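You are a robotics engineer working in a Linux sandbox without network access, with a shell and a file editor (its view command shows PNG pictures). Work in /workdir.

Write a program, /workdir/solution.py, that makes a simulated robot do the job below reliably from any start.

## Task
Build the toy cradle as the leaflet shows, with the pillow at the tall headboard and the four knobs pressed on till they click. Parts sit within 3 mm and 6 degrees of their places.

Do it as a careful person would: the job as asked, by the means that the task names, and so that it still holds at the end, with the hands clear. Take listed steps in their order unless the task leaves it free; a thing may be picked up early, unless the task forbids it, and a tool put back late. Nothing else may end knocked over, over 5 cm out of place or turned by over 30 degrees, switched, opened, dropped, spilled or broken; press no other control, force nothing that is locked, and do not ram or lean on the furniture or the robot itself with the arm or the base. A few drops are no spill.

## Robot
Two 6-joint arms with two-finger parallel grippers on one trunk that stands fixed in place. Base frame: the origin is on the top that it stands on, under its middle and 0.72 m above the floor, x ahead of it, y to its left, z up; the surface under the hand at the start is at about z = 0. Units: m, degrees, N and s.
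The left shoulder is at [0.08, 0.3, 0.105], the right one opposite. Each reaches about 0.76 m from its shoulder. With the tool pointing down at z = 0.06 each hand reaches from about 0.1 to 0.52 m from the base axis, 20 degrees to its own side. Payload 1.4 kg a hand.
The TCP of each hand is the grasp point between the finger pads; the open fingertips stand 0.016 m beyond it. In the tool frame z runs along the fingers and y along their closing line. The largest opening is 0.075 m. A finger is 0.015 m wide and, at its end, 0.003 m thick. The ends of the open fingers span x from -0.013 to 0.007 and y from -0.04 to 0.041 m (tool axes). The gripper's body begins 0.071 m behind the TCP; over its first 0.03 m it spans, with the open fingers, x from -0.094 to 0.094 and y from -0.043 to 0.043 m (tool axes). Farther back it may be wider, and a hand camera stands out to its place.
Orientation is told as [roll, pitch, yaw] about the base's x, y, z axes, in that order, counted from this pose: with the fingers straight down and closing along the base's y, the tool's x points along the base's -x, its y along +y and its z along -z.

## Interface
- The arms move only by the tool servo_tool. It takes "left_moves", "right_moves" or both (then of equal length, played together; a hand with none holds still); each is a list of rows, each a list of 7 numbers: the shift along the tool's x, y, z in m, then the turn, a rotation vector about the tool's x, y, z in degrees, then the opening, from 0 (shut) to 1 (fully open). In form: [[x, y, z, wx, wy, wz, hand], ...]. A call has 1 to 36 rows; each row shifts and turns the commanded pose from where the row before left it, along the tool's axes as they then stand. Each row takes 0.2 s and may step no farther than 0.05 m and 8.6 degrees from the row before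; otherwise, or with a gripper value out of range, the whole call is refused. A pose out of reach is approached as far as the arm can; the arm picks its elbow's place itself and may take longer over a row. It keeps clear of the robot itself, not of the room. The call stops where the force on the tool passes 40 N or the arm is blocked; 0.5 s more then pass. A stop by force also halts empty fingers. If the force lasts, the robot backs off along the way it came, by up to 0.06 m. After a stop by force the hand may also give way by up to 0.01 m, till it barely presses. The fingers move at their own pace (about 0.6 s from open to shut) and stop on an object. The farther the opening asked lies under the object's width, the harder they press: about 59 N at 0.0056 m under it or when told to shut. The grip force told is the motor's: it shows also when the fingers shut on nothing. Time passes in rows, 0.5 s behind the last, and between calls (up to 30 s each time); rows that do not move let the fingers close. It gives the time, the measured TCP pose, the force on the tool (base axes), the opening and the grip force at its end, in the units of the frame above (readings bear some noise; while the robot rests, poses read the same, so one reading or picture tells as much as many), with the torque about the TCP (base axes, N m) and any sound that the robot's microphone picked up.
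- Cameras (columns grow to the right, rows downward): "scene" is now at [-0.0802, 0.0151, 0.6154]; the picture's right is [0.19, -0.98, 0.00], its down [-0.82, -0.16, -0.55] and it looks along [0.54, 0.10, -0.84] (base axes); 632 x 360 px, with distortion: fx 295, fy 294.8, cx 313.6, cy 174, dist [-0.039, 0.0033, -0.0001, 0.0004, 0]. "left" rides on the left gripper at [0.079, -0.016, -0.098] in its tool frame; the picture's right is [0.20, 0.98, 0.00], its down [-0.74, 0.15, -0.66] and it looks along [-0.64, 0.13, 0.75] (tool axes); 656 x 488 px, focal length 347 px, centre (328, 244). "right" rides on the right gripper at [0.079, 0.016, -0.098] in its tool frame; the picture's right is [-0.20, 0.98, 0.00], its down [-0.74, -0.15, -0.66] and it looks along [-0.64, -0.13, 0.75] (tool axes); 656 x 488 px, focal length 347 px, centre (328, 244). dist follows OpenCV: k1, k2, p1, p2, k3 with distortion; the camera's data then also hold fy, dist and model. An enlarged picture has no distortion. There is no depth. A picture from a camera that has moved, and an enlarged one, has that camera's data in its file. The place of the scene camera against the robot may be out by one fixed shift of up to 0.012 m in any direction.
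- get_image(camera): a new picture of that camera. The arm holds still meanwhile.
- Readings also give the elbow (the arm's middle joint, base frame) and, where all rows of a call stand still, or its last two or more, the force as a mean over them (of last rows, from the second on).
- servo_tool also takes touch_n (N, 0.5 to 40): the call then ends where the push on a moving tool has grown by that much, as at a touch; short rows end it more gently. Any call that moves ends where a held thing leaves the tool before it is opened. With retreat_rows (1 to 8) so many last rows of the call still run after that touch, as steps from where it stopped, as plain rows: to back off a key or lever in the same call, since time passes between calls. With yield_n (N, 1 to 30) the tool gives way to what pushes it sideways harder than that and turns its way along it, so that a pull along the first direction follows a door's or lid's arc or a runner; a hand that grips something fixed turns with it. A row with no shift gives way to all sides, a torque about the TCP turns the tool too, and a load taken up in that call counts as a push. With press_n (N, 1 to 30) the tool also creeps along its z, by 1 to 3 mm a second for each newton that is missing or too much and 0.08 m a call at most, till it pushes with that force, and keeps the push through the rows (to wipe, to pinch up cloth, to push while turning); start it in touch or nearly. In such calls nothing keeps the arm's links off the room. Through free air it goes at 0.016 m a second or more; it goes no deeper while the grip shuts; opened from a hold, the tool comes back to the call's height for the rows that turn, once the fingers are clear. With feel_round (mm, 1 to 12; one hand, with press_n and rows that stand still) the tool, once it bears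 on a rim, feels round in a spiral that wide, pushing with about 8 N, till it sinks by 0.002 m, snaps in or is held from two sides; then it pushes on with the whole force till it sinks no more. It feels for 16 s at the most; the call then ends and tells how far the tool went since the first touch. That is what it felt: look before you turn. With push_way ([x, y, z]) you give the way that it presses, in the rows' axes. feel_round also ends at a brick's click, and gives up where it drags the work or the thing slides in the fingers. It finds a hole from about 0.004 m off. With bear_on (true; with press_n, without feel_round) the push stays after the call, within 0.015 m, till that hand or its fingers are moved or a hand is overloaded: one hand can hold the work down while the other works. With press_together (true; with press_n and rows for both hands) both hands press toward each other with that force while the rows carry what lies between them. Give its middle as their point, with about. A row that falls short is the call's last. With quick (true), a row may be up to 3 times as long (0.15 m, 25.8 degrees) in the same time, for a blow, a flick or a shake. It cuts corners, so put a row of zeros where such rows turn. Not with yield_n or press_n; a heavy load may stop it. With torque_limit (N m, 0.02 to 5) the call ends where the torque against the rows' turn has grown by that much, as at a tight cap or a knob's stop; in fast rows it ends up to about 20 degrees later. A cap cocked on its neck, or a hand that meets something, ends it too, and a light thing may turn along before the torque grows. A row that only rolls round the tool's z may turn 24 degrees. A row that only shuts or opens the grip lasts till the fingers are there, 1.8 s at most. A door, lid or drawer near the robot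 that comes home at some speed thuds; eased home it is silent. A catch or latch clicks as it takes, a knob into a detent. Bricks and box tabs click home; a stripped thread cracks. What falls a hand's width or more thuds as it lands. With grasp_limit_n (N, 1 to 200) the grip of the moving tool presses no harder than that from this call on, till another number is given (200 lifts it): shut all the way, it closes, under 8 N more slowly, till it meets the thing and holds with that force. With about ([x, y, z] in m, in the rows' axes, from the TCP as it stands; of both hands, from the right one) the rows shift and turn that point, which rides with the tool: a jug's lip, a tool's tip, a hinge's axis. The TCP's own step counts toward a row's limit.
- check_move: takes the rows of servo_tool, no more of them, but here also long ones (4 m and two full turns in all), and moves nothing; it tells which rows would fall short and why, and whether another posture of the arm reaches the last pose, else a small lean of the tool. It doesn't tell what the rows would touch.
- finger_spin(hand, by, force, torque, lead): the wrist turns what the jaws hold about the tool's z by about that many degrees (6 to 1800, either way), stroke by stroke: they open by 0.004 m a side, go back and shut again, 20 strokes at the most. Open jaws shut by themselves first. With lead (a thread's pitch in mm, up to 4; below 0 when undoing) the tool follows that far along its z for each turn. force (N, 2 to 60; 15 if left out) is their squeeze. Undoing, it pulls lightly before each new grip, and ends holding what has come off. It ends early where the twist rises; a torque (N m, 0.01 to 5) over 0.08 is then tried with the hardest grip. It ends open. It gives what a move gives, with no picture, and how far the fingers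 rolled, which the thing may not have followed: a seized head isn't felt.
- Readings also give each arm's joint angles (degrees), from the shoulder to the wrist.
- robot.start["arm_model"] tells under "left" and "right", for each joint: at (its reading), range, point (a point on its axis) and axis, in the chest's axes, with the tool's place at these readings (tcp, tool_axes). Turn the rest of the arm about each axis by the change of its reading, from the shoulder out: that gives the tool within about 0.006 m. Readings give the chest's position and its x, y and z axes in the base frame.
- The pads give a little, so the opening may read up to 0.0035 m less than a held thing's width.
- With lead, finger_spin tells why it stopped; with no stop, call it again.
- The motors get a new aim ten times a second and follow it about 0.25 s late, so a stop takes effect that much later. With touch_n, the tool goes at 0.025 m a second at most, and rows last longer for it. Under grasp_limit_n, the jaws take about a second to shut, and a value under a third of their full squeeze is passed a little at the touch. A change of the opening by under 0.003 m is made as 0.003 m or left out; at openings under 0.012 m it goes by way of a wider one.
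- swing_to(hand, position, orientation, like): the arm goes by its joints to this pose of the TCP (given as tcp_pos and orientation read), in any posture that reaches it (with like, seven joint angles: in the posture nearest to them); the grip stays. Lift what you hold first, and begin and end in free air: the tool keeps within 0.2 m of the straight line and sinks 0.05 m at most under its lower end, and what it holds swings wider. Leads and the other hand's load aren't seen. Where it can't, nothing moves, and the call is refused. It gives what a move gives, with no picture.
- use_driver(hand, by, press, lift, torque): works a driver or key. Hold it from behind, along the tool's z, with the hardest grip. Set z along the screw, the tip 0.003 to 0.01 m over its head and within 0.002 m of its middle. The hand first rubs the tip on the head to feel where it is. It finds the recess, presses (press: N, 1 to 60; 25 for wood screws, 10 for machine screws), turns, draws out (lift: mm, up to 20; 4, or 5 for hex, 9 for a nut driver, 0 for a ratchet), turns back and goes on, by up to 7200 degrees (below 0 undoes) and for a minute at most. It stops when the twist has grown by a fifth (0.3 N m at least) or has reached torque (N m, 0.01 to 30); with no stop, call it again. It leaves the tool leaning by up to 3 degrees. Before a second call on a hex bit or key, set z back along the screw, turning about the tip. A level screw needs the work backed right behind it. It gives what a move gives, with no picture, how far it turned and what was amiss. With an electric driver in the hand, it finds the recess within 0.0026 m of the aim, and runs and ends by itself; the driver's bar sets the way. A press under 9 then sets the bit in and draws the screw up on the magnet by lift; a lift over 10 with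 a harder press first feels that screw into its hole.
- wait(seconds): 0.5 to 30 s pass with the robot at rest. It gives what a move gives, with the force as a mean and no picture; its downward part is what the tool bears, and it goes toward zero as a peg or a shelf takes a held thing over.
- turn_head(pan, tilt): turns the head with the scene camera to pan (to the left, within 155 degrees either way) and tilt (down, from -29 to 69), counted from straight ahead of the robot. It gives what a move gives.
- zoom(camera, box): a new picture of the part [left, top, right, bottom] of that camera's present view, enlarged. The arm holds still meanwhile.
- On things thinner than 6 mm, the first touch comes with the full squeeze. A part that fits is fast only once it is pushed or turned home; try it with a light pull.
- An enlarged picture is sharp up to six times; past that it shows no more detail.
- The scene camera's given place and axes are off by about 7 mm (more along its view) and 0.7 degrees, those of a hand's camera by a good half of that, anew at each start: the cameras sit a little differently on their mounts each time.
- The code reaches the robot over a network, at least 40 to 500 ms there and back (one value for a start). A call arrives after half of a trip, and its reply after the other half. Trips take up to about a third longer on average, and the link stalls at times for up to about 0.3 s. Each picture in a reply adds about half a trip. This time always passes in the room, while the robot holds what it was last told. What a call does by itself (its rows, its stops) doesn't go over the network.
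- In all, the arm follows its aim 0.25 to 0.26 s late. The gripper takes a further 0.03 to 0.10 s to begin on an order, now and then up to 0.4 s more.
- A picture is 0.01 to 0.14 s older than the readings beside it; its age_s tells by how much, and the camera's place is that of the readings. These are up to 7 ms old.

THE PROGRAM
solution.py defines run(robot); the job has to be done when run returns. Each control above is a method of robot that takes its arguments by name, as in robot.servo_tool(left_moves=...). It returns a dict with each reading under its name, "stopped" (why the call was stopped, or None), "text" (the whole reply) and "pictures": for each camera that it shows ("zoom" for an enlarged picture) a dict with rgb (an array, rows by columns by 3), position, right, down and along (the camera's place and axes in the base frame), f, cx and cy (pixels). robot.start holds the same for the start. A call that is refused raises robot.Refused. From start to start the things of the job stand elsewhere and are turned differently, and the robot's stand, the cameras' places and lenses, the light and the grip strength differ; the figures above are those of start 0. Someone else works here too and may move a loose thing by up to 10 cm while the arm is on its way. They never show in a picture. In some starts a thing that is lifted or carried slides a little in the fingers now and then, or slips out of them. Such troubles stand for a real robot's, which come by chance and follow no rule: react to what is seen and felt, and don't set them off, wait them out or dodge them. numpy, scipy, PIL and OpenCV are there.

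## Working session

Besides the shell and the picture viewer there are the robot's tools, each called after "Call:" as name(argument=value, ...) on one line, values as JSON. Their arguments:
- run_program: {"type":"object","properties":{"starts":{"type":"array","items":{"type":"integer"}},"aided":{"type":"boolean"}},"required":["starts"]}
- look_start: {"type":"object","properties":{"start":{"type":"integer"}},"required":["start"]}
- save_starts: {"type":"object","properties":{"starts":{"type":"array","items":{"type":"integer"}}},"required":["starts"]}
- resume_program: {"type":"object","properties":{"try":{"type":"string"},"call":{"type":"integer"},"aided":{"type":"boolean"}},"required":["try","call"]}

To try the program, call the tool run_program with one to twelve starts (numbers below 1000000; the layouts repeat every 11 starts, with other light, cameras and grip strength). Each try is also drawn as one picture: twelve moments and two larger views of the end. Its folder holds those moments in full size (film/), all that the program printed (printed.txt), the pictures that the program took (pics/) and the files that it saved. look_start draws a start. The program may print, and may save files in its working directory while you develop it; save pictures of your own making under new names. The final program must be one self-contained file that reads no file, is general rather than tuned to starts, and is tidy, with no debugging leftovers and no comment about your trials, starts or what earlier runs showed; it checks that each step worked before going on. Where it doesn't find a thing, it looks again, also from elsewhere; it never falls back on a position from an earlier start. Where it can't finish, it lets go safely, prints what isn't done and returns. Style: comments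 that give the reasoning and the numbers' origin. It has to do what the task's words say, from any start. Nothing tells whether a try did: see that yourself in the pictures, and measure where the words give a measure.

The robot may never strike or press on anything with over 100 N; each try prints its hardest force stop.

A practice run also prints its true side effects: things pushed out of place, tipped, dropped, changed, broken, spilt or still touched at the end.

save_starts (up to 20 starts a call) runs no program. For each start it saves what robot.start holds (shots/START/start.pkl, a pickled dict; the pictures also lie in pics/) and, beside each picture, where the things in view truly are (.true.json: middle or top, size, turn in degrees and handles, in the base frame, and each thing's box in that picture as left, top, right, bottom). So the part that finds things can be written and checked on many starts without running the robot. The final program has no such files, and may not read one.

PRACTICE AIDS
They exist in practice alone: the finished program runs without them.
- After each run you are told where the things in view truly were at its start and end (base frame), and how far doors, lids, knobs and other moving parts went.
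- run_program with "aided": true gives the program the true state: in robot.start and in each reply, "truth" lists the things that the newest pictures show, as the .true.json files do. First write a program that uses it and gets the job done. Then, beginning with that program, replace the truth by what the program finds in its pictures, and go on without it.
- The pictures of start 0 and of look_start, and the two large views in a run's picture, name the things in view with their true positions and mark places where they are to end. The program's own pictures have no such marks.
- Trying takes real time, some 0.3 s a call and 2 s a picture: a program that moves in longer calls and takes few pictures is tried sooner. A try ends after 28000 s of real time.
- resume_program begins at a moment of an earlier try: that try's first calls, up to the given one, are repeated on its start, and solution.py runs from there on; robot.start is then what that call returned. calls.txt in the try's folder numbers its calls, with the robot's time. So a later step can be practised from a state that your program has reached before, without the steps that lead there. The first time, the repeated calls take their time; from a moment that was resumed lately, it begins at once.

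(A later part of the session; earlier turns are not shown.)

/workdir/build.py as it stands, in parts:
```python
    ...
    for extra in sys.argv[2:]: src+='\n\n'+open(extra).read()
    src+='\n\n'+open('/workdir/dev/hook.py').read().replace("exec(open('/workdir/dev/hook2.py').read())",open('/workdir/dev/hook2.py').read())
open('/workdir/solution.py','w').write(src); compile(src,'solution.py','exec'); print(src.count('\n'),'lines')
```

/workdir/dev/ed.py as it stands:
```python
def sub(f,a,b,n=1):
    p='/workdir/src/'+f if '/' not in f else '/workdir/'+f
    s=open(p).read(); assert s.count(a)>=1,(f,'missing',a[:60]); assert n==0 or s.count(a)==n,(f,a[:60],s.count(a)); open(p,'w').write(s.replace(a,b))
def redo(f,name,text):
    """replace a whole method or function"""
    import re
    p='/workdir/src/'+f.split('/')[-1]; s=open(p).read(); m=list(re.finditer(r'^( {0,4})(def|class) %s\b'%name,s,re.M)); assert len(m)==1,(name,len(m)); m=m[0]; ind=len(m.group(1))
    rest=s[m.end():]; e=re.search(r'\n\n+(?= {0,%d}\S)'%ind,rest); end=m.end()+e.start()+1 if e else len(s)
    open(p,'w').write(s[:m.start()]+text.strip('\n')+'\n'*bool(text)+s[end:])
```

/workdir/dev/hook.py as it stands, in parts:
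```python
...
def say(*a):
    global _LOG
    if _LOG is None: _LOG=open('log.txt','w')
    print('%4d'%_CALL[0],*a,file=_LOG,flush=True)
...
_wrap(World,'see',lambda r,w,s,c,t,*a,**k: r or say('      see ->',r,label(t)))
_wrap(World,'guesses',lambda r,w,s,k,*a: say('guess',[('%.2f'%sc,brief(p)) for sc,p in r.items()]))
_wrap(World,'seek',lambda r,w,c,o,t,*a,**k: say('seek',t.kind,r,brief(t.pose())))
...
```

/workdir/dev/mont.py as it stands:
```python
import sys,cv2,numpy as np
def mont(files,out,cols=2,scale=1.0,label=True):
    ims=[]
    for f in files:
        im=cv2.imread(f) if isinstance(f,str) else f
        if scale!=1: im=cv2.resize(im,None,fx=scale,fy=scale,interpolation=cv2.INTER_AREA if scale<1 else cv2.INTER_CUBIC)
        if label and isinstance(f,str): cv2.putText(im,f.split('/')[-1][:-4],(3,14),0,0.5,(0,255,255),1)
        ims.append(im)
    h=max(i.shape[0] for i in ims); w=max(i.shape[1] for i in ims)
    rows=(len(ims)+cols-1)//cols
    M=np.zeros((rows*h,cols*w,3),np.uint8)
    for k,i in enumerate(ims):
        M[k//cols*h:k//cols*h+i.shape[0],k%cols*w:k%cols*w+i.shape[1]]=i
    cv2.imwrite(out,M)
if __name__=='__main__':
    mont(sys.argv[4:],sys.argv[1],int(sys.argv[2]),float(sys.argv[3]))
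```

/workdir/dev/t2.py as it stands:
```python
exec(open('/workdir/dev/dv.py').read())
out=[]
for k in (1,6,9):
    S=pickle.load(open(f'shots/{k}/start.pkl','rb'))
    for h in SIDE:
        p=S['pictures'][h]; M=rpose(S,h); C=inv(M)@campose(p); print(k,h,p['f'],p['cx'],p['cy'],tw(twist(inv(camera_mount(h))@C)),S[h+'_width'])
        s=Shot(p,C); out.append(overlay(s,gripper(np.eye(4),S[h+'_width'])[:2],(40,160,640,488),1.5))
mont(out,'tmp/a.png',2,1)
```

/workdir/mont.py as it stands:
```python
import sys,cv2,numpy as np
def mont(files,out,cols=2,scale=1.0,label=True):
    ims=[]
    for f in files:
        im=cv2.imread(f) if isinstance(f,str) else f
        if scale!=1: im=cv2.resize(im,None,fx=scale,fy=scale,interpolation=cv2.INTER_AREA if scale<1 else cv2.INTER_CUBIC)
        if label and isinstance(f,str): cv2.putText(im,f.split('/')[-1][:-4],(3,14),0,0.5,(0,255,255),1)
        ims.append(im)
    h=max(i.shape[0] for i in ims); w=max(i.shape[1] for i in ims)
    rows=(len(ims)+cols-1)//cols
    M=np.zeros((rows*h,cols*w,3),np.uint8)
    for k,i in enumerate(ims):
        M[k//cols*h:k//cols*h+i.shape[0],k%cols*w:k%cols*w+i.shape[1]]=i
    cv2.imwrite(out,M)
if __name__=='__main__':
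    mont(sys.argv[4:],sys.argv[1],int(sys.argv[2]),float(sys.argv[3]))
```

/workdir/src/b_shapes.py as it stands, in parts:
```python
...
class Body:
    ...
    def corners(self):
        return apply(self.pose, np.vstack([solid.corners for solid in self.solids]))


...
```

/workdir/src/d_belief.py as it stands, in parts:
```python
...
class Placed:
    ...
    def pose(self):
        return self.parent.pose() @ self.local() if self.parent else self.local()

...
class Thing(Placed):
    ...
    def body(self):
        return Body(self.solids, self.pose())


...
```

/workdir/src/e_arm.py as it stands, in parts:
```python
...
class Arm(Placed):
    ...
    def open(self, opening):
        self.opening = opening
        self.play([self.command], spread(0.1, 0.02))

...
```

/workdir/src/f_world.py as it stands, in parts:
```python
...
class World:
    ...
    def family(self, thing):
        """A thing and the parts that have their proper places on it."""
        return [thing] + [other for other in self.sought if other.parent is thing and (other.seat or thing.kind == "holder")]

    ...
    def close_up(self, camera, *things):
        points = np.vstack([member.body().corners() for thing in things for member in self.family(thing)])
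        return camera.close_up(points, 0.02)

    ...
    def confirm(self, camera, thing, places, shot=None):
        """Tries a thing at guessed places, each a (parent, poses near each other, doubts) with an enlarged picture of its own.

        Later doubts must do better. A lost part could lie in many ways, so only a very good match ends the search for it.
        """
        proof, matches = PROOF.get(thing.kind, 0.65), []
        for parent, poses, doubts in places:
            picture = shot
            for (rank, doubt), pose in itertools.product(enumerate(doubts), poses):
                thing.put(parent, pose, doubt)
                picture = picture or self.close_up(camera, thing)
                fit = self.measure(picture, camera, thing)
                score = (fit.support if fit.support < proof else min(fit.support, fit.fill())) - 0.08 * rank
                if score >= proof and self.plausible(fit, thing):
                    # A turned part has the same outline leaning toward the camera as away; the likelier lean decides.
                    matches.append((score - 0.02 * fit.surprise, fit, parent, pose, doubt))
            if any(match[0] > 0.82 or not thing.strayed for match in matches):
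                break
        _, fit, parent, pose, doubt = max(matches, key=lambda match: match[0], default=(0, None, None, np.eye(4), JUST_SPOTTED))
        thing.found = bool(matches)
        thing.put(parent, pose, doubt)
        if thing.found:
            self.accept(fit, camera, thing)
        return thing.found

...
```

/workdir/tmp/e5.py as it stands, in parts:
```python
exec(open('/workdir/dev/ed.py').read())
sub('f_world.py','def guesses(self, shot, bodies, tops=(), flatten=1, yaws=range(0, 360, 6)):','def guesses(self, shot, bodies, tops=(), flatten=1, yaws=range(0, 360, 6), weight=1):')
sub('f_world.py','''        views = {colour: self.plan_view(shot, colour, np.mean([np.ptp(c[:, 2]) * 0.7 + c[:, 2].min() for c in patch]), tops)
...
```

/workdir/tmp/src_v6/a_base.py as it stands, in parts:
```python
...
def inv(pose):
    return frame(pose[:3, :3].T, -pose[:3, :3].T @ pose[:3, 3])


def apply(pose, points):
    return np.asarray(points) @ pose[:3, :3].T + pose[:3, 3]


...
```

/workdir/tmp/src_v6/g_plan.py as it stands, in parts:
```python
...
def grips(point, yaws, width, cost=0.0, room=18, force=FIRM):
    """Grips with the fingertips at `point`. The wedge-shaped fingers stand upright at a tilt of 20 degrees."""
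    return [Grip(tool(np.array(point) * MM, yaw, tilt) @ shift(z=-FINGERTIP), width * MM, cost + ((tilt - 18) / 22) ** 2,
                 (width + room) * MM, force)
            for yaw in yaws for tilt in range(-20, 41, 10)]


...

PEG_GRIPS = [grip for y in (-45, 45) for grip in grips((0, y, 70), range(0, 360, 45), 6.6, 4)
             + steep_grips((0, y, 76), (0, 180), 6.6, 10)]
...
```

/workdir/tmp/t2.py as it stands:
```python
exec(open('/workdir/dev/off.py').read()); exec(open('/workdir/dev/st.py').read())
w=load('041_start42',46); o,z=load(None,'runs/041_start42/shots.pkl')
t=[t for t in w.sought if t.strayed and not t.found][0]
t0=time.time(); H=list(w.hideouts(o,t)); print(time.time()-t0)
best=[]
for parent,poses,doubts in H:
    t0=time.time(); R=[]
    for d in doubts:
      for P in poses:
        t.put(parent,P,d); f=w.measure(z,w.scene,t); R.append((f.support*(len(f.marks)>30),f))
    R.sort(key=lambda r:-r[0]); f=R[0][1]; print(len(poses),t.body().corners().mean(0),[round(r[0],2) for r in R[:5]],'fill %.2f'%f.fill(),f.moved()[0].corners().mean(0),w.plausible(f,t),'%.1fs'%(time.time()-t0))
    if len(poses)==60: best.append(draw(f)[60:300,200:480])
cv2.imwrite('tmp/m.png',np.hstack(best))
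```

View /workdir/tmp/m.png

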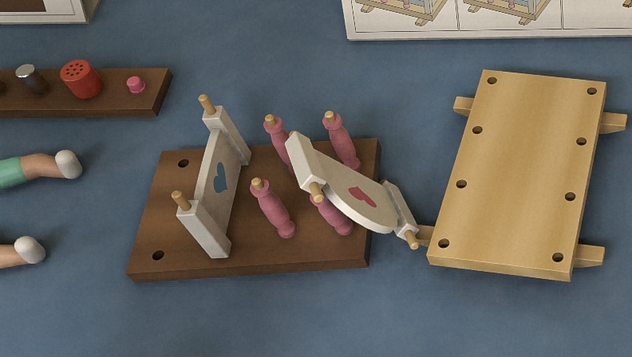

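```bash
cd /workdir && sed -i "s#o,z=load(None,'runs/041_start42/shots.pkl')#o,z=[Shot(loadpic('runs/041_start42/pics/06%d_zoom'%k),w.scene.pose(),w.scene.tint) for k in (1,2)]#" tmp/t2.py && python3 tmp/t2.py
```

```text
3.036144495010376
1 [0.3  0.37 0.05] [0.18, 0.03] fill 0.07 [0.3  0.39 0.06] True 0.2s
2 [ 0.61 -0.26  0.02] [0.0, 0.0, 0.0, 0.0] fill 0.00 [ 0.61 -0.26  0.02] False 0.0s
2 [ 0.59 -0.28  0.02] [0.0, 0.0, 0.0, 0.0] fill 0.00 [ 0.59 -0.28  0.02] False 0.0s
2 [0.35 0.67 0.01] [0.0, 0.0, 0.0, 0.0] fill 0.00 [0.35 0.67 0.01] False 0.0s
2 [0.75 0.39 0.01] [0.0, 0.0, 0.0, 0.0] fill 0.00 [0.76 0.39 0.01] False 0.0s
2 [0.76 0.46 0.01] [0.0, 0.0, 0.0, 0.0] fill 0.00 [0.75 0.46 0.01] False 0.0s
2 [0.37 0.67 0.01] [0.0, 0.0, 0.0, 0.0] fill 0.00 [0.37 0.66 0.01] False 0.0s
60 [0.32 0.25 0.05] [0.98, 0.98, 0.95, 0.64, 0.62] fill 0.95 [0.29 0.21 0.05] True 3.7s
60 [0.3  0.2  0.02] [0.98, 0.96, 0.96, 0.95, 0.95] fill 0.95 [0.29 0.21 0.06] True 3.8s
60 [0.3  0.23 0.08] [0.98, 0.97, 0.97, 0.68, 0.64] fill 0.95 [0.29 0.21 0.06] True 4.4s
```

View /workdir/tmp/m.png

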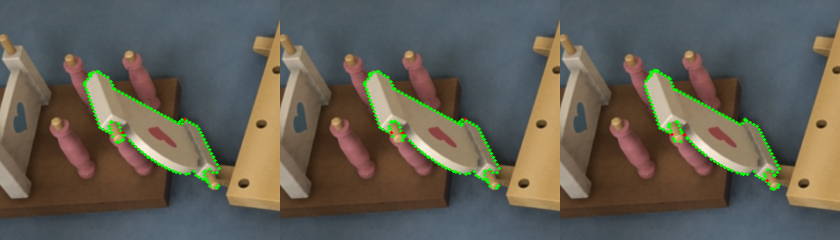

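```bash
cd /workdir && cat > tmp/e6.py <<'E'
exec(open('/workdir/dev/ed.py').read())
sub('f_world.py','''        for parent, poses, doubts in places:
            picture = shot
''','''        corners = apply(inv(thing.pose()), np.vstack([member.body().corners() for member in self.family(thing)]))
        for parent, poses, doubts in places:
            points = np.vstack([apply(parent.pose() @ pose if parent else pose, corners) for pose in poses])
            picture = shot or camera.close_up(points, 0.02)
''')
sub('f_world.py','''                picture = picture or self.close_up(camera, thing)
''','')
E
python3 tmp/e6.py; echo '{"until":3}' > dev/inject.json; python3 build.py dev dev/inject.py
```

```text
2241 lines
```

Call:
resume_program(try="038_start42", call=43, aided=true)

```text
start 42: the program ran to its end; ended at 925 s after 324 calls; force stops 0; side effects: none; picture: runs/042_start42/film.png
truly, at the start (base frame, m): cradle floor middle [0.334, 0.077, 0.018], turned 171.0 degrees; headboard middle [0.305, 0.368, 0.054], turned -86.0 degrees; footboard middle [0.308, 0.318, 0.053], turned -86.0 degrees; spindle middle [0.281, 0.266, 0.048], turned -86.0 degrees; spindle middle [0.341, 0.27, 0.048], turned -86.0 degrees; spindle middle [0.285, 0.22, 0.048], turned -86.0 degrees; spindle middle [0.344, 0.224, 0.048], turned -86.0 degrees; cradle mattress middle [0.602, -0.307, 0.013], turned -98.0 degrees; cradle rail middle [0.203, -0.214, 0.005], turned 72.0 degrees; cradle rail middle [0.368, -0.158, 0.005], turned -90.0 degrees; cradle knob middle [0.422, -0.211, 0.012], turned -32.0 degrees; cradle knob middle [0.513, -0.22, 0.012], turned 172.0 degrees; cradle knob middle [0.331, -0.364, 0.012], turned 137.0 degrees; cradle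 knob middle [0.399, -0.312, 0.012], turned 42.0 degrees; peg holder middle [0.309, 0.297, 0.008], turned -86.0 degrees; soother middle [0.438, 0.44, 0.015], turned -90.0 degrees
truly, at the end (base frame, m): cradle floor middle [0.334, 0.077, 0.018], turned 172.0 degrees; headboard middle [0.251, 0.088, 0.074], turned 172.0 degrees; footboard middle [0.417, 0.065, 0.073], turned 172.0 degrees; spindle middle [0.3, 0.036, 0.068], turned -128.0 degrees; spindle middle [0.368, 0.117, 0.068], turned -113.0 degrees; spindle middle [0.312, 0.125, 0.068], turned -101.0 degrees; spindle middle [0.355, 0.028, 0.068], turned -147.0 degrees; cradle mattress middle [0.602, -0.307, 0.013], turned -98.0 degrees; cradle rail middle [0.203, -0.214, 0.005], turned 72.0 degrees; cradle rail middle [0.368, -0.158, 0.005], turned -90.0 degrees; cradle knob middle [0.422, -0.211, 0.012], turned -32.0 degrees; cradle knob middle [0.513, -0.22, 0.012], turned 172.0 degrees; cradle knob middle [0.331, -0.364, 0.012], turned 137.0 degrees; cradle knob middle [0.399, -0.312, 0.012], turned 42.0 degrees; leaflet middle [0.603, 0.052, 0.133], turned -89.0 degrees; peg holder middle [0.31, 0.297, 0.008], turned -86.0 degrees
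reached step 3
CRASH _Done()
```

```bash
cd /workdir; ./sm 042; grep "seek\|PICK\|stopover" runs/042_start42/log.txt | head -20
```

```text
== 042_start42 hfssss worst misfit 0.24 snaps 0 ['367 END clock 924.3 cpu 60']
    46 HOOKERR Traceback (most recent call last): < 
    46 HOOKERR Traceback (most recent call last): < 
    46 HOOKERR Traceback (most recent call last): < 
    46 HOOKERR Traceback (most recent call last): < 
    69 !! grasp Setback the fingers didn't close on the headboard  < PICK headboard left cost
    91 !! grasp Setback the fingers didn't close on the headboard  < PICK headboard left cost
    367 !! advance _Done Traceback (most recent call last): < FIT spindle [28. 45.
    367 CRASH Traceback (most recent call last): < FIT spindle [28. 45.
  53 seek headboard True (322.5 225.3 42.1 yaw -49.9 lean 72.2)
  54 stopover 18.991195218119497
  54 PICK headboard left cost 6.8 tilt 30 at [  0. -45.  70.] (322.5 225.3 42.1 yaw -49.9 lean 72.2)
  75 stopover 19.752217403081286
  75 PICK headboard left cost 7.5 tilt 30 at [  0. -45.  70.] (318.3 226.8 43.1 yaw -49.7 lean 72.2)
  97 stopover 19.966920164420824
  97 PICK headboard left cost 8.8 tilt 20 at [ 0. 45. 70.] (317.7 225.6 43.8 yaw -53.0 lean 72.4)
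 145 PICK footboard left cost 0.0 tilt 20 at [ 0.  0. 33.] (297.9 324.3 16.0 yaw 94.8 lean 0.0)
 189 PICK spindle left cost 0.0 tilt 20 at [ 0.  0. 29.] (331.2 276.7 16.0 yaw 94.8 lean 0.0)
 235 PICK spindle left cost 0.0 tilt 20 at [ 0.  0. 29.] (334.8 231.0 16.0 yaw 94.8 lean 0.0)
 277 PICK spindle left cost 0.1 tilt 10 at [ 0.  0. 29.] (275.1 226.1 16.0 yaw 94.8 lean 0.0)
 323 PICK spindle left cost 0.1 tilt 10 at [ 0.  0. 29.] (271.4 272.1 16.0 yaw 94.9 lean 0.0)
```

```bash
cd /workdir && grep -B6 "didn't close" runs/042_start42/log.txt | cut -c1-140; echo; awk '$1>=84 && $1<=135' runs/038_start43/log.txt | grep -v "settle\|sees \(floor\|leaflet\)" | cut -c1-150 | head -50
```

```text
  63     settle err [ 0.15  0.09 -0.16  0.08 -0.08 -0.09]
  65     settle err [ 0.13 -0.25 -0.    0.15  0.16  0.35]
  66       #101 left sees headboard n=129 sup 0.91 fill 0.92 sur 0.9 [-0.14  0.02  0.9  -0.05 -0.02  0.03]
  66   home_in left 7.5 miss [0.53 0.54 0.54 0.57] n 1
  67   lower 7.5 went 6.6 F [ 0.1  0.6 -0.3]
  68     shut w 12.5
  69 !! grasp Setback the fingers didn't close on the headboard 
--
  84     settle err [ 0.28  0.32  0.04  0.   -0.05  0.37]
  86     settle err [ 0.09 -0.06 -0.1   0.31  0.13 -0.01]
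  87       #108 left sees headboard n=130 sup 0.91 fill 0.94 sur 1.1 [-0.03  0.69 -0.06  0.25 -0.08  0.02]
  87   home_in left 7.4 miss [0.02 0.12 0.02 0.08] n 1
  89   lower 7.4 went 7.0 F [-0.1  0.9  0.1]
  90     shut w 12.5
  91 !! grasp Setback the fingers didn't close on the headboard 

  84 !! fetch Setback the held thing left the tool 
  89       #52 scene sees holder n=97 sup 0.84 fill 0.89 sur 0.3 [ 0.69 -0.42 -0.01 -0.    0.01  0.18]
  89       #53 scene sees mattress n=39 sup 0.90 fill 1.00 sur 0.8 [ 0.01  0.11  0.01 -0.01 -0.    0.02]
  89       #54 scene sees rail n=35 sup 0.86 fill 1.00 sur 0.1 [-0.02 -0.   -0.   -0.    0.    0.  ]
  89       #55 scene sees rail n=36 sup 0.94 fill 1.00 sur 0.3 [-0.05 -0.   -0.01 -0.   -0.    0.  ]
  89       #56 scene sees knob n=7 sup 0.00 fill 1.00 sur 0.2 [-0.   -0.03 -0.    0.   -0.    0.1 ]
  89       see -> None knob
  89       #57 scene sees knob n=7 sup 0.00 fill 1.00 sur 0.0 [0. 0. 0. 0. 0. 0.]
  89       see -> None knob
  89       #58 scene sees knob n=9 sup 0.89 fill 1.00 sur 0.1 [ 0.   -0.02 -0.    0.   -0.   -0.11]
  89       see -> None knob
  89       #59 scene sees knob n=7 sup 0.00 fill 1.00 sur 0.0 [0. 0. 0. 0. 0. 0.]
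  89       see -> None knob
  90       #60 scene sees footboard n=200 sup 0.91 fill 0.65 sur 0.7 [ 0.07 -0.26 -0.86 -0.    0.01 -0.29]
  90       #61 scene sees footboard n=179 sup 0.96 fill 0.65 sur 0.2 [-0.36  0.65  0.02  0.12  0.03 -0.19]
  90 seek footboard True (231.2 373.2 15.1 yaw 113.1 lean 0.0)
  90 PICK footboard left cost 1.5 tilt -0 at [ 0.  0. 33.] (231.2 373.2 15.1 yaw 113.1 lean 0.0)
  92       #62 scene sees holder n=284 sup 0.90 fill 0.89 sur 2.1 [-0.42  0.6   0.15  0.02 -0.02  0.01]
  93       #63 left sees holder n=376 sup 0.93 fill 0.96 sur 1.1 [-0.53 -0.27  0.3  -0.14  0.1  -0.36]
  94       #64 left sees holder n=379 sup 0.93 fill 0.96 sur 1.1 [-0.52 -0.31  0.34 -0.18  0.08 -0.35]
  98       #65 left sees holder n=272 sup 0.95 fill 0.97 sur 0.8 [ 0.25  0.1   0.11 -0.1   0.08  0.09]
 102       #66 left sees holder n=404 sup 0.93 fill 0.95 sur 0.6 [ 0.5   0.41  0.37  0.03  0.01 -0.02]
 104       #67 left sees holder n=395 sup 0.95 fill 0.95 sur 1.3 [-0.18  0.31 -0.06  0.   -0.03 -0.06]
 104   home_in left 7.5 miss [-0.26 -0.52 -0.23 -0.51] n 2
 108   lower 7.5 went 9.2 F [-2.  -1.1 -0.5]
 109     shut w 10.3
 110 !! grasp Setback the fingers didn't close on the footboard 
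 113 PICK footboard left cost 2.3 tilt -0 at [ 0.  0. 33.] (230.8 372.8 15.5 yaw 113.1 lean 0.0)
 115       #68 scene sees holder n=282 sup 0.94 fill 0.89 sur 0.6 [-0.12  0.12  0.1  -0.   -0.   -0.01]
 116       #69 left sees holder n=378 sup 0.94 fill 0.96 sur 0.9 [ 0.34 -1.38  0.31 -0.1   0.08  0.04]
 117       #70 left sees holder n=375 sup 0.94 fill 0.96 sur 0.9 [ 0.34 -1.39  0.3  -0.1   0.08  0.03]
 121       #71 left sees holder n=267 sup 0.96 fill 0.97 sur 0.5 [ 0.36  0.39 -0.12 -0.01  0.03  0.02]
 125       #72 left sees holder n=395 sup 0.96 fill 0.95 sur 1.1 [-0.18  0.86  0.35 -0.01  0.03 -0.18]
 125   home_in left 7.0 miss [0.61 0.02 0.61 0.02] n 1
 127   lower 7.0 went 7.2 F [-0.6 -0.2  0.7]
 128     shut w 6.0
 128   grasp w 6.0 off [ 0.33 -0.   -0.95 -0.    0.2   0.  ]
 130       #73 left sees footboard n=161 sup 0.99 fill 0.89 sur 2.1 [ 0.04 -0.8   0.93  0.53 -0.01  0.05]
 131       #74 scene sees footboard n=144 sup 0.97 fill 0.93 sur 1.2 [ 0.55 -0.33 -0.34 -0.17  0.18 -0.15]
 131 FIT footboard [-84.   0.  36.]
 135       #78 left sees footboard n=159 sup 0.94 fill 0.87 sur 0.9 [-0.07  0.06  0.05  0.07  0.01  0.03]
```

```bash
cd /workdir && python3 - <<'E'
exec(open('/workdir/dev/ed.py').read())
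sub('g_plan.py','grips((0, y, 70), range','grips((0, y, 73), range')
sub('dev/hook.py',"lambda r,w,s,k,*a: say('guess'","lambda r,w,s,k,*a,**kk: say('guess'")
E
cat > dev/inject.json <<'E'
{"44":[["mattress",1,60],["rail",1,200],["knob",1,70]],"45":[["mattress",1,250],["knob",2,250]],"46":[["rail",2,350],["knob",1,120],["spindle",2,70]],
"47":[["spindle",3,200],["rail",1,80]],"48":[["footboard",1,200],["knob",3,300]],"49":[["spindle",1,80],["mattress",1,120],["knob",4,180]]}
E
rm dev/resume.txt; python3 build.py dev dev/inject.py
```

```text
2241 lines
```

Call:
run_program(starts=[44,45,46,47,48,49], aided=true)

```text
start 44: the program ran to its end; ended at 4041 s after 1259 calls; force stops 0; side effects: none; picture: runs/043_start44/film.png
truly, at the start (base frame, m): cradle floor middle [0.342, 0.091, 0.018], turned -1.0 degrees; headboard middle [0.299, 0.378, 0.054], turned -103.0 degrees; footboard middle [0.288, 0.33, 0.053], turned -103.0 degrees; spindle middle [0.248, 0.287, 0.048], turned -103.0 degrees; spindle middle [0.306, 0.274, 0.048], turned -103.0 degrees; spindle middle [0.238, 0.243, 0.048], turned -103.0 degrees; spindle middle [0.296, 0.229, 0.048], turned -103.0 degrees; cradle mattress middle [0.378, -0.371, 0.013], turned -5.0 degrees; cradle rail middle [0.163, 0.007, 0.005], turned 52.0 degrees; cradle rail middle [0.197, -0.204, 0.005], turned 67.0 degrees; cradle knob middle [0.367, -0.189, 0.012], turned 168.0 degrees; cradle knob middle [0.314, -0.223, 0.012], turned -59.0 degrees; cradle knob middle [0.427, -0.188, 0.012], turned 143.0 degrees; cradle knob middle [0.322, -0.271, 0.012], turned -168.0 degrees; peg holder middle [0.283, 0.309, 0.008], turned -103.0 degrees; soother middle [0.438, 0.44, 0.015],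 turned -90.0 degrees
truly, at the end (base frame, m): cradle floor middle [0.341, 0.087, 0.018], turned 2.0 degrees; headboard middle [0.257, 0.084, 0.074], turned -178.0 degrees; footboard middle [0.425, 0.09, 0.073], turned -178.0 degrees; spindle middle [0.314, 0.041, 0.068], turned 167.0 degrees; spindle middle [0.37, 0.043, 0.068], turned -163.0 degrees; spindle middle [0.312, 0.131, 0.068], turned -73.0 degrees; spindle middle [0.367, 0.133, 0.068], turned -118.0 degrees; cradle mattress middle [0.341, 0.087, 0.049], turned 2.0 degrees; cradle rail middle [0.342, 0.042, 0.107], turned 2.0 degrees; cradle rail middle [0.339, 0.132, 0.107], turned -178.0 degrees; cradle knob middle [0.258, 0.039, 0.124], turned 82.0 degrees; cradle knob middle [0.423, 0.135, 0.124], turned -9.0 degrees; cradle knob middle [0.426, 0.045, 0.124], turned 177.0 degrees; cradle knob middle [0.11, -0.13, 0.01], turned 161.0 degrees; right doll leg middle [0.27, 0.505, 0.016], turned -90.0 degrees; left doll leg middle [0.346, 0.505, 0.016], turned -90.0 degrees
Not done: knob not fitted; the knob has moved

start 45: the program ran to its end; ended at 2109 s after 787 calls; force stops 0; side effects: none; picture: runs/043_start45/film.png
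truly, at the start (base frame, m): cradle floor middle [0.273, -0.191, 0.018], turned 0.0 degrees; headboard middle [0.206, 0.078, 0.054], turned -122.0 degrees; footboard middle [0.179, 0.036, 0.053], turned -122.0 degrees; spindle middle [0.127, 0.01, 0.048], turned -122.0 degrees; spindle middle [0.177, -0.023, 0.048], turned -122.0 degrees; spindle middle [0.102, -0.029, 0.048], turned -122.0 degrees; spindle middle [0.152, -0.061, 0.048], turned -122.0 degrees; cradle mattress middle [0.59, -0.474, 0.013], turned -7.0 degrees; cradle rail middle [0.415, -0.138, 0.005], turned 97.0 degrees; cradle rail middle [0.262, -0.396, 0.005], turned 9.0 degrees; cradle knob middle [0.337, -0.343, 0.012], turned -24.0 degrees; cradle knob middle [0.391, -0.42, 0.012], turned 62.0 degrees; steel weight middle [0.388, 0.28, 0.025], turned -90.0 degrees; steel weight middle [0.388, 0.32, 0.025], turned -90.0 degrees; voice drum middle [0.388, 0.235, 0.025], turned -90.0 degrees; parts holder middle [0.388, 0.255, 0.006], turned -90.0 degrees
truly, at the end (base frame, m): cradle floor middle [0.273, -0.191, 0.018], turned 0.0 degrees; headboard middle [0.189, -0.191, 0.074], turned 180.0 degrees; footboard middle [0.357, -0.191, 0.073], turned 180.0 degrees; spindle middle [0.301, -0.236, 0.068], turned 180.0 degrees; spindle middle [0.301, -0.146, 0.068], turned -165.0 degrees; spindle middle [0.245, -0.236, 0.068], turned 150.0 degrees; spindle middle [0.245, -0.146, 0.068], turned -150.0 degrees; cradle mattress middle [0.273, -0.191, 0.049], turned 0.0 degrees; cradle rail middle [0.273, -0.146, 0.107], turned 0.0 degrees; cradle rail middle [0.273, -0.236, 0.107], turned 0.0 degrees; cradle knob middle [0.357, -0.146, 0.124], turned 22.0 degrees; cradle knob middle [0.189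, -0.236, 0.124], turned 152.0 degrees; cradle knob middle [0.189, -0.146, 0.124], turned 174.0 degrees; cradle knob middle [0.357, -0.236, 0.124], turned -35.0 degrees; doll head middle [0.228, 0.675, 0.03], turned -90.0 degrees; doll back middle [0.228, 0.775, 0.012], turned -90.0 degrees
The cradle is built.

start 46: the program ran to its end; ended at 1237 s after 522 calls; force stops 0; side effects: none; picture: runs/043_start46/film.png
truly, at the start (base frame, m): cradle floor middle [0.254, 0.09, 0.018], turned 168.0 degrees; headboard middle [0.35, 0.382, 0.054], turned -117.0 degrees; footboard middle [0.327, 0.337, 0.053], turned -117.0 degrees; spindle middle [0.278, 0.306, 0.048], turned -117.0 degrees; spindle middle [0.332, 0.279, 0.048], turned -117.0 degrees; spindle middle [0.257, 0.265, 0.048], turned -117.0 degrees; spindle middle [0.311, 0.238, 0.048], turned -117.0 degrees; cradle mattress middle [0.555, -0.224, 0.013], turned -161.0 degrees; cradle rail middle [0.168, -0.132, 0.005], turned -132.0 degrees; cradle rail middle [0.273, -0.125, 0.005], turned -90.0 degrees; cradle knob middle [0.377, -0.121, 0.012], turned 40.0 degrees; cradle knob middle [0.385, -0.165, 0.012], turned -118.0 degrees; cradle knob middle [0.325, -0.151, 0.012], turned -126.0 degrees; cradle knob middle [0.352, -0.238, 0.012], turned 15.0 degrees; peg holder middle [0.318, 0.318, 0.008], turned -117.0 degrees; soother middle [0.388, 0.49, 0.015], turned -90.0 degrees
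truly, at the end (base frame, m): cradle floor middle [0.254, 0.09, 0.018], turned 168.0 degrees; headboard middle [0.336, 0.073, 0.074], turned 168.0 degrees; footboard middle [0.172, 0.107, 0.073], turned 168.0 degrees; spindle middle [0.236, 0.14, 0.068], turned -162.0 degrees; spindle middle [0.291, 0.128, 0.068], turned -147.0 degrees; spindle middle [0.218, 0.052, 0.068], turned -117.0 degrees; spindle middle [0.272, 0.04, 0.068], turned 96.0 degrees; cradle mattress middle [0.254, 0.089, 0.049], turned 168.0 degrees; cradle rail middle [0.238, 0.066, 0.105], turned -16.0 degrees; cradle rail middle [0.264, 0.134, 0.107], turned -12.0 degrees; cradle knob middle [0.377, -0.121, 0.012], turned 40.0 degrees; cradle knob middle [0.385, -0.165, 0.012], turned -118.0 degrees; cradle knob middle [0.325, -0.151, 0.012], turned -126.0 degrees; cradle knob middle [0.352, -0.238, 0.012], turned 15.0 degrees; right doll leg middle [0.22, 0.555, 0.016], turned -90.0 degrees; left doll leg middle [0.296, 0.555, 0.016], turned -90.0 degrees
Not done: rail not fitted, knob not fitted, knob not fitted, knob not fitted, knob not fitted; there is no way to bring the rail

start 47: the program ran to its end; ended at 811 s after 329 calls; force stops 0; side effects: none; picture: runs/043_start47/film.png
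truly, at the start (base frame, m): cradle floor middle [0.26, 0.126, 0.018], turned -165.0 degrees; headboard middle [0.315, 0.417, 0.054], turned -111.0 degrees; footboard middle [0.297, 0.371, 0.053], turned -111.0 degrees; spindle middle [0.251, 0.335, 0.048], turned -111.0 degrees; spindle middle [0.307, 0.313, 0.048], turned -111.0 degrees; spindle middle [0.235, 0.292, 0.048], turned -111.0 degrees; spindle middle [0.291, 0.27, 0.048], turned -111.0 degrees; cradle mattress middle [0.528, -0.276, 0.013], turned -57.0 degrees; cradle rail middle [0.191, -0.129, 0.005], turned -114.0 degrees; cradle rail middle [0.453, -0.087, 0.005], turned -116.0 degrees; cradle knob middle [0.337, -0.108, 0.012], turned 158.0 degrees; cradle knob middle [0.336, -0.224, 0.012], turned -38.0 degrees; cradle knob middle [0.365, -0.164, 0.012], turned -60.0 degrees; cradle knob middle [0.292, -0.276, 0.012], turned 29.0 degrees; peg holder middle [0.29, 0.351, 0.008], turned -111.0 degrees; soother middle [0.438, 0.49, 0.015], turned -90.0 degrees
truly, at the end (base frame, m): cradle floor middle [0.26, 0.126, 0.018], turned -165.0 degrees; headboard middle [0.179, 0.104, 0.074], turned -165.0 degrees; footboard middle [0.341, 0.148, 0.073], turned -165.0 degrees; spindle middle [0.198, 0.199, 0.007], turned -102.0 degrees; spindle middle [0.299, 0.09, 0.068], turned -165.0 degrees; spindle middle [0.222, 0.162, 0.068], turned -105.0 degrees; spindle middle [0.275, 0.177, 0.068], turned -135.0 degrees; cradle mattress middle [0.528, -0.276, 0.013], turned -57.0 degrees; cradle rail middle [0.191, -0.129, 0.005], turned -114.0 degrees; cradle rail middle [0.453, -0.087, 0.005], turned -116.0 degrees; cradle knob middle [0.337, -0.108, 0.012], turned 158.0 degrees; cradle knob middle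 [0.336, -0.224, 0.012], turned -38.0 degrees; cradle knob middle [0.365, -0.164, 0.012], turned -60.0 degrees; cradle knob middle [0.292, -0.276, 0.012], turned 29.0 degrees; right doll leg middle [0.27, 0.555, 0.016], turned -90.0 degrees; left doll leg middle [0.346, 0.555, 0.016], turned -90.0 degrees
Not done: spindle not fitted, mattress not fitted, rail not fitted, rail not fitted, knob not fitted, knob not fitted, knob not fitted, knob not fitted; there is no way to bring the spindle

start 48: the program ran to its end; ended at 1126 s after 476 calls; force stops 0; side effects: none; picture: runs/043_start48/film.png
truly, at the start (base frame, m): cradle floor middle [0.361, 0.079, 0.018], turned 6.0 degrees; headboard middle [0.365, 0.357, 0.054], turned -111.0 degrees; footboard middle [0.348, 0.311, 0.053], turned -111.0 degrees; spindle middle [0.302, 0.275, 0.048], turned -111.0 degrees; spindle middle [0.358, 0.253, 0.048], turned -111.0 degrees; spindle middle [0.285, 0.232, 0.048], turned -111.0 degrees; spindle middle [0.341, 0.21, 0.048], turned -111.0 degrees; cradle mattress middle [0.507, -0.267, 0.013], turned -6.0 degrees; cradle rail middle [0.188, 0.197, 0.005], turned 86.0 degrees; cradle rail middle [0.2, -0.13, 0.005], turned -31.0 degrees; cradle knob middle [0.338, -0.135, 0.012], turned -52.0 degrees; cradle knob middle [0.319, -0.177, 0.012], turned 21.0 degrees; cradle knob middle [0.386, -0.255, 0.012], turned 111.0 degrees; cradle knob middle [0.242, -0.3, 0.012], turned 84.0 degrees; peg holder middle [0.34, 0.291, 0.008], turned -111.0 degrees; soother middle [0.388, 0.49, 0.015], turned -90.0 degrees
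truly, at the end (base frame, m): cradle floor middle [0.361, 0.079, 0.018], turned 6.0 degrees; headboard middle [0.278, 0.07, 0.074], turned -174.0 degrees; footboard middle [0.462, 0.206, 0.036], turned -172.0 degrees; spindle middle [0.302, 0.275, 0.048], turned -111.0 degrees; spindle middle [0.358, 0.253, 0.048], turned -111.0 degrees; spindle middle [0.285, 0.232, 0.048], turned -111.0 degrees; spindle middle [0.341, 0.21, 0.048], turned -111.0 degrees; cradle mattress middle [0.507, -0.267, 0.013], turned -6.0 degrees; cradle rail middle [0.188, 0.197, 0.005], turned 86.0 degrees; cradle rail middle [0.2, -0.13, 0.005], turned -31.0 degrees; cradle knob middle [0.338, -0.135, 0.012], turned -52.0 degrees; cradle knob middle [0.319, -0.177, 0.012], turned 21.0 degrees; cradle knob middle [0.386, -0.255, 0.012], turned 111.0 degrees; cradle knob middle [0.242, -0.3, 0.012], turned 84.0 degrees; right doll leg middle [0.22, 0.555, 0.016], turned -90.0 degrees; left doll leg middle [0.296, 0.555, 0.016], turned -90.0 degrees
CRASH RuntimeError('dev limit')

start 49: the program ran to its end; ended at 1919 s after 812 calls; force stops 0; side effects: none; picture: runs/043_start49/film.png
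truly, at the start (base frame, m): cradle floor middle [0.397, -0.28, 0.018], turned 0.0 degrees; headboard middle [0.299, 0.153, 0.054], turned -126.0 degrees; footboard middle [0.27, 0.112, 0.053], turned -126.0 degrees; spindle middle [0.216, 0.089, 0.048], turned -126.0 degrees; spindle middle [0.265, 0.054, 0.048], turned -126.0 degrees; spindle middle [0.19, 0.052, 0.048], turned -126.0 degrees; spindle middle [0.238, 0.017, 0.048], turned -126.0 degrees; cradle mattress middle [0.472, -0.543, 0.013], turned -21.0 degrees; cradle rail middle [0.316, -0.064, 0.005], turned 168.0 degrees; cradle rail middle [0.218, -0.304, 0.005], turned -70.0 degrees; cradle knob middle [0.359, -0.409, 0.012], turned 109.0 degrees; cradle knob middle [0.26, -0.464, 0.012], turned -87.0 degrees; cradle knob middle [0.341, -0.498, 0.012], turned 76.0 degrees; voice drum middle [0.438, 0.285, 0.025], turned -90.0 degrees; steel weight middle [0.438, 0.33, 0.025], turned -90.0 degrees; left doll leg middle [0.346, 0.305, 0.016], turned -90.0 degrees
truly, at the end (base frame, m): cradle floor middle [0.397, -0.28, 0.018], turned 0.0 degrees; headboard middle [0.313, -0.28, 0.074], turned 180.0 degrees; footboard middle [0.481, -0.28, 0.073], turned 180.0 degrees; spindle middle [0.369, -0.235, 0.068], turned 180.0 degrees; spindle middle [0.425, -0.235, 0.068], turned 180.0 degrees; spindle middle [0.424, -0.324, 0.068], turned 165.0 degrees; spindle middle [0.369, -0.324, 0.068], turned 165.0 degrees; cradle mattress middle [0.398, -0.279, 0.049], turned 0.0 degrees; cradle rail middle [0.397, -0.325, 0.107], turned 180.0 degrees; cradle rail middle [0.397, -0.235, 0.107], turned 0.0 degrees; cradle knob middle [0.313, -0.325, 0.124], turned 106.0 degrees; cradle knob middle [0.481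, -0.235, 0.124], turned -28.0 degrees; cradle knob middle [0.48, -0.325, 0.124], turned 108.0 degrees; cradle knob middle [0.313, -0.235, 0.124], turned 128.0 degrees; doll head middle [0.278, 0.725, 0.03], turned -90.0 degrees; doll back middle [0.278, 0.825, 0.012], turned -90.0 degrees
The cradle is built.
```

```bash
cd /workdir; ./sm 043 | cut -c1-150
```

```text
== 043_start44 hfssssmrrkkk worst misfit 0.41 snaps 3 ['1259 END clock 4039.8 cpu 516']
    311 NOTE drop mattress (378.8 -373.2 49.2 yaw 174.7 lean 0.4) < PICK mattress right cost
    313 !! fetch Setback the held thing left the tool  < PICK mattress right cost
    387 NOTE drop rail (237.5 -169.7 129.4 yaw 80.3 lean 2.9) < FIT rail [ 0.
    389 !! fit_in Setback the held thing left the tool  < FIT rail [ 0.
    529 NOTE drop knob (371.2 -193.6 51.5 yaw -1.6 lean 1.7) < PICK knob left cost
    531 !! fetch Setback the held thing left the tool  < PICK knob left cost
    546 !! seize Setback the knob has moved  < PICK knob right cost
    555 !! seize Setback the knob has moved  < PICK knob right cost
    574 !! home_in Setback the knob has moved  < PICK knob right cost
    599 SETDOWN knob (293.6 -150.0 9.4 yaw 30.0 lean 87.0) < SETDOWN knob (293.6 -150.0
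    657 !! check_seat Setback the knob doesn't sit right  < FIT knob [ 84.
    822 >> servo_tool stopped in row 13 (right hand): the held thing left the tool; the commanded pose is now the measured one ['stopped in row 13 (ri
    822 !! fetch Setback stopped in row 13 (right hand): the held thing left the tool; the commanded pose is now the measured one  < PICK knob right c
== 043_start45 hfssssmrrkkkk worst misfit 0.20 snaps 4 ['787 END clock 2108.8 cpu 123']
    349 NOTE drop mattress (486.4 -440.1 168.0 yaw 172.5 lean 2.0) < FIT mattress [ 0.
    350 >> servo_tool None ['heard: thud'] < FIT mattress [ 0.
    351 !! fit_in Setback the held thing left the tool  < FIT mattress [ 0.
    557 NOTE drop knob (383.3 -397.1 127.7 yaw 27.7 lean 3.3) < FIT knob [-84. -45.
    558 >> servo_tool None ['heard: thud'] < FIT knob [-84. -45.
    559 !! fit_in Setback the held thing left the tool  < FIT knob [-84. -45.
    586 SETDOWN knob (115.0 141.0 9.4 yaw -90.0 lean 87.0) < SETDOWN knob (115.0 141.0
    655 !! check_seat Setback the knob doesn't sit right  < FIT knob [ 84.
== 043_start46 hfssssmr worst misfit 0.44 snaps 0 ['522 END clock 1236.6 cpu 115']
    17 seek mattress False (0.0 0.0 0.0 yaw 0.0 lean 0.0) < 
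    176 NOTE drop spindle (307.4 236.2 79.3 yaw 64.2 lean 0.4) < PICK spindle left cost
    178 !! fetch Setback the held thing left the tool  < PICK spindle left cost
    363 !! check_seat Setback the mattress doesn't sit right  < FIT mattress [ 0.
    464 NOTE drop rail (235.5 56.0 187.9 yaw 169.1 lean 7.5) < FIT rail [ 0.
    466 !! fit_in Setback the held thing left the tool  < FIT rail [ 0.
    491 !! advance DeadEnd there is no way to bring the rail  < FIT rail [ 0.
    505 !! advance DeadEnd there is no way to bring the rail  < FIT rail [ 0.
    519 !! advance DeadEnd there is no way to bring the rail  < FIT rail [ 0.
    522 NOTE audit ['rail not fitted', 'knob not fitted', 'knob not fitted', 'knob not fitted', 'knob not fitted'] < FIT rail [ 0.
== 043_start47 hfsss worst misfit 0.16 snaps 0 ['329 END clock 810.7 cpu 93']
    225 NOTE drop spindle (252.1 277.9 155.4 yaw 37.7 lean 3.4) < FIT spindle [ 28.
    226 >> servo_tool None ['heard: thud'] < FIT spindle [ 28.
    227 !! fit_in Setback the held thing left the tool  < FIT spindle [ 28.
    291 seek spindle False (0.0 0.0 0.0 yaw 0.0 lean 0.0) < FIT spindle [ 28.
    291 !! advance DeadEnd there is no way to bring the spindle  < FIT spindle [ 28.
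    308 seek spindle False (0.0 0.0 0.0 yaw 0.0 lean 0.0) < FIT spindle [ 28.
    308 !! advance DeadEnd there is no way to bring the spindle  < FIT spindle [ 28.
    325 seek spindle False (0.0 0.0 0.0 yaw 0.0 lean 0.0) < FIT spindle [ 28.
    325 !! advance DeadEnd there is no way to bring the spindle  < FIT spindle [ 28.
    329 NOTE audit ['spindle not fitted', 'mattress not fitted', 'rail not fitted', 'rail not fitted', 'knob not fitted', 'knob not fitted', 'knob not
== 043_start48 h worst misfit 0.12 snaps 0 ['476 END clock 1124.9 cpu 704']
    86 NOTE drop footboard (395.3 247.6 154.9 yaw 46.2 lean 1.7) < FIT footboard [-84. 0.
    87 >> servo_tool None ['heard: thud'] < FIT footboard [-84. 0.
    88 !! fit_in Setback the held thing left the tool  < FIT footboard [-84. 0.
    102 seek footboard False (0.0 0.0 0.0 yaw 0.0 lean 0.0) < FIT footboard [-84. 0.
    114 seek footboard False (0.0 0.0 0.0 yaw 0.0 lean 0.0) < FIT footboard [-84. 0.
    122 seek footboard False (0.0 0.0 0.0 yaw 0.0 lean 0.0) < FIT footboard [-84. 0.
    135 seek footboard False (0.0 0.0 0.0 yaw 0.0 lean 0.0) < FIT footboard [-84. 0.
    143 seek footboard False (0.0 0.0 0.0 yaw 0.0 lean 0.0) < FIT footboard [-84. 0.
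    156 seek footboard False (0.0 0.0 0.0 yaw 0.0 lean 0.0) < FIT footboard [-84. 0.
    164 seek footboard False (0.0 0.0 0.0 yaw 0.0 lean 0.0) < FIT footboard [-84. 0.
    177 seek footboard False (0.0 0.0 0.0 yaw 0.0 lean 0.0) < FIT footboard [-84. 0.
    188 seek footboard False (0.0 0.0 0.0 yaw 0.0 lean 0.0) < FIT footboard [-84. 0.
    201 seek footboard False (0.0 0.0 0.0 yaw 0.0 lean 0.0) < FIT footboard [-84. 0.
== 043_start49 hfssssmrrkkkk worst misfit 0.23 snaps 4 ['812 END clock 1918.8 cpu 107']
    23 seek knob False (0.0 0.0 0.0 yaw 0.0 lean 0.0) < 
    31 seek knob False (0.0 0.0 0.0 yaw 0.0 lean 0.0) < 
    150 NOTE drop spindle (246.4 22.2 85.5 yaw 55.2 lean 0.1) < PICK spindle right cost
    152 !! fetch Setback the held thing left the tool  < PICK spindle right cost
    363 NOTE drop mattress (491.8 -538.1 93.6 yaw 159.6 lean 2.2) < FIT mattress [ 0.
    365 !! fit_in Setback the held thing left the tool  < FIT mattress [ 0.
    376 !! seize Setback the mattress isn't where it was  < PICK mattress right cost
    409 !! fit_in Setback the mattress has slid in the fingers  < FIT mattress [ 0.
    733 NOTE drop knob (243.1 -400.3 128.3 yaw 0.5 lean 4.8) < FIT knob [ 84.
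    734 >> servo_tool None ['heard: thud'] < FIT knob [ 84.
    735 !! fit_in Setback the held thing left the tool  < FIT knob [ 84.
    781 !! check_seat Setback the knob doesn't sit right  < FIT knob [ 84.
```

```bash
cd /workdir; ls dev/resume.txt 2>&1; cp -r src tmp/src_v7; awk '$1>=822' runs/043_start44/log.txt | grep "seek\|PICK\|!!\|stopover\|SETDOWN" | cut -c1-130 | head -40; python3 mont.py tmp/m.png 2 1 $(for k in 44 46 47 48; do ls runs/043_start$k/film/*.png | tail -1; done)
```

```text
ls: cannot access 'dev/resume.txt': No such file or directory
 822 !! fetch Setback stopped in row 13 (right hand): the held thing left the tool; the commanded pose is now the measured one 
 828 seek knob True (323.9 -304.4 8.5 yaw 147.2 lean 82.3)
 829 stopover 10.661115609070139
 829 PICK knob right cost 5.0 tilt -80 at [-2.95  0.   14.48] (323.9 -304.4 8.5 yaw 147.2 lean 82.3)
 833 !! seize Setback the knob has moved 
 838 stopover 10.775937258556924
 838 PICK knob right cost 5.2 tilt -70 at [-2.82  0.   13.97] (322.2 -294.5 8.5 yaw 170.9 lean 82.7)
 858 SETDOWN knob (115.0 120.0 9.4 yaw -90.0 lean 87.0)
 877 stopover 10.594528320221329
 877 PICK knob left cost 5.1 tilt 70 at [ 2.82  0.   13.97] (110.4 119.6 9.4 yaw -166.2 lean 87.0)
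 888 !! seize Setback the knob isn't where it was 
 896 seek knob True (106.1 115.1 3.8 yaw -109.4 lean 57.5)
 896 PICK knob left cost 1.8 tilt 40 at [0.  0.  9.5] (106.1 115.1 3.8 yaw -109.4 lean 57.5)
 904 !! seize Setback the knob isn't where it was 
 912 seek knob True (106.1 115.3 3.7 yaw -109.5 lean 57.3)
 912 PICK knob left cost 2.6 tilt 40 at [0.  0.  9.5] (106.1 115.3 3.7 yaw -109.5 lean 57.3)
 918 !! seize Setback the knob isn't where it was 
 925 seek knob True (107.0 115.3 3.6 yaw -115.6 lean 57.8)
 925 PICK knob left cost 2.9 tilt 40 at [0.  0.  9.5] (107.0 115.3 3.6 yaw -115.6 lean 57.8)
 935 !! seize Setback the knob isn't where it was 
 943 seek knob True (107.0 115.4 3.6 yaw -115.2 lean 57.6)
 943 PICK knob left cost 3.7 tilt 40 at [0.  0.  9.5] (107.0 115.4 3.6 yaw -115.2 lean 57.6)
 964 !! fetch Setback the knob isn't seen in the hand 
 973 !! fit_in Setback the knob has slid in the fingers 
1041 !! fit_in Setback the knob didn't find its seat 
1059 !! home_in Setback the knob has slid in the fingers 
1118 !! fit_in Setback the knob didn't find its seat 
1125 stopover 7.580496958476257
1125 SETDOWN knob (115.0 -135.0 9.4 yaw 90.0 lean 87.0)
1147 stopover 10.321561863167991
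1147 PICK knob right cost 5.1 tilt 70 at [ 2.82  0.   13.97] (114.2 -134.3 9.4 yaw -92.6 lean 87.0)
1150 !! seize Setback the knob has moved 
1154 stopover 11.429436141880371
1154 PICK knob right cost 6.0 tilt 90 at [ 3.  0. 15.] (119.9 -135.5 17.6 yaw 95.6 lean 112.6)
1157 !! seize Setback the knob has moved 
1162 stopover 11.108510352423306
1162 PICK knob right cost 5.8 tilt 90 at [ 3.  0. 15.] (118.7 -133.3 16.6 yaw 76.7 lean 111.9)
1183 !! grasp Setback the fingers didn't close on the knob 
1188 stopover 11.847099538388273
1188 PICK knob left cost 6.1 tilt -80 at [-2.95  0.   14.48] (114.1 -130.6 15.6 yaw 72.1 lean 111.9)
```

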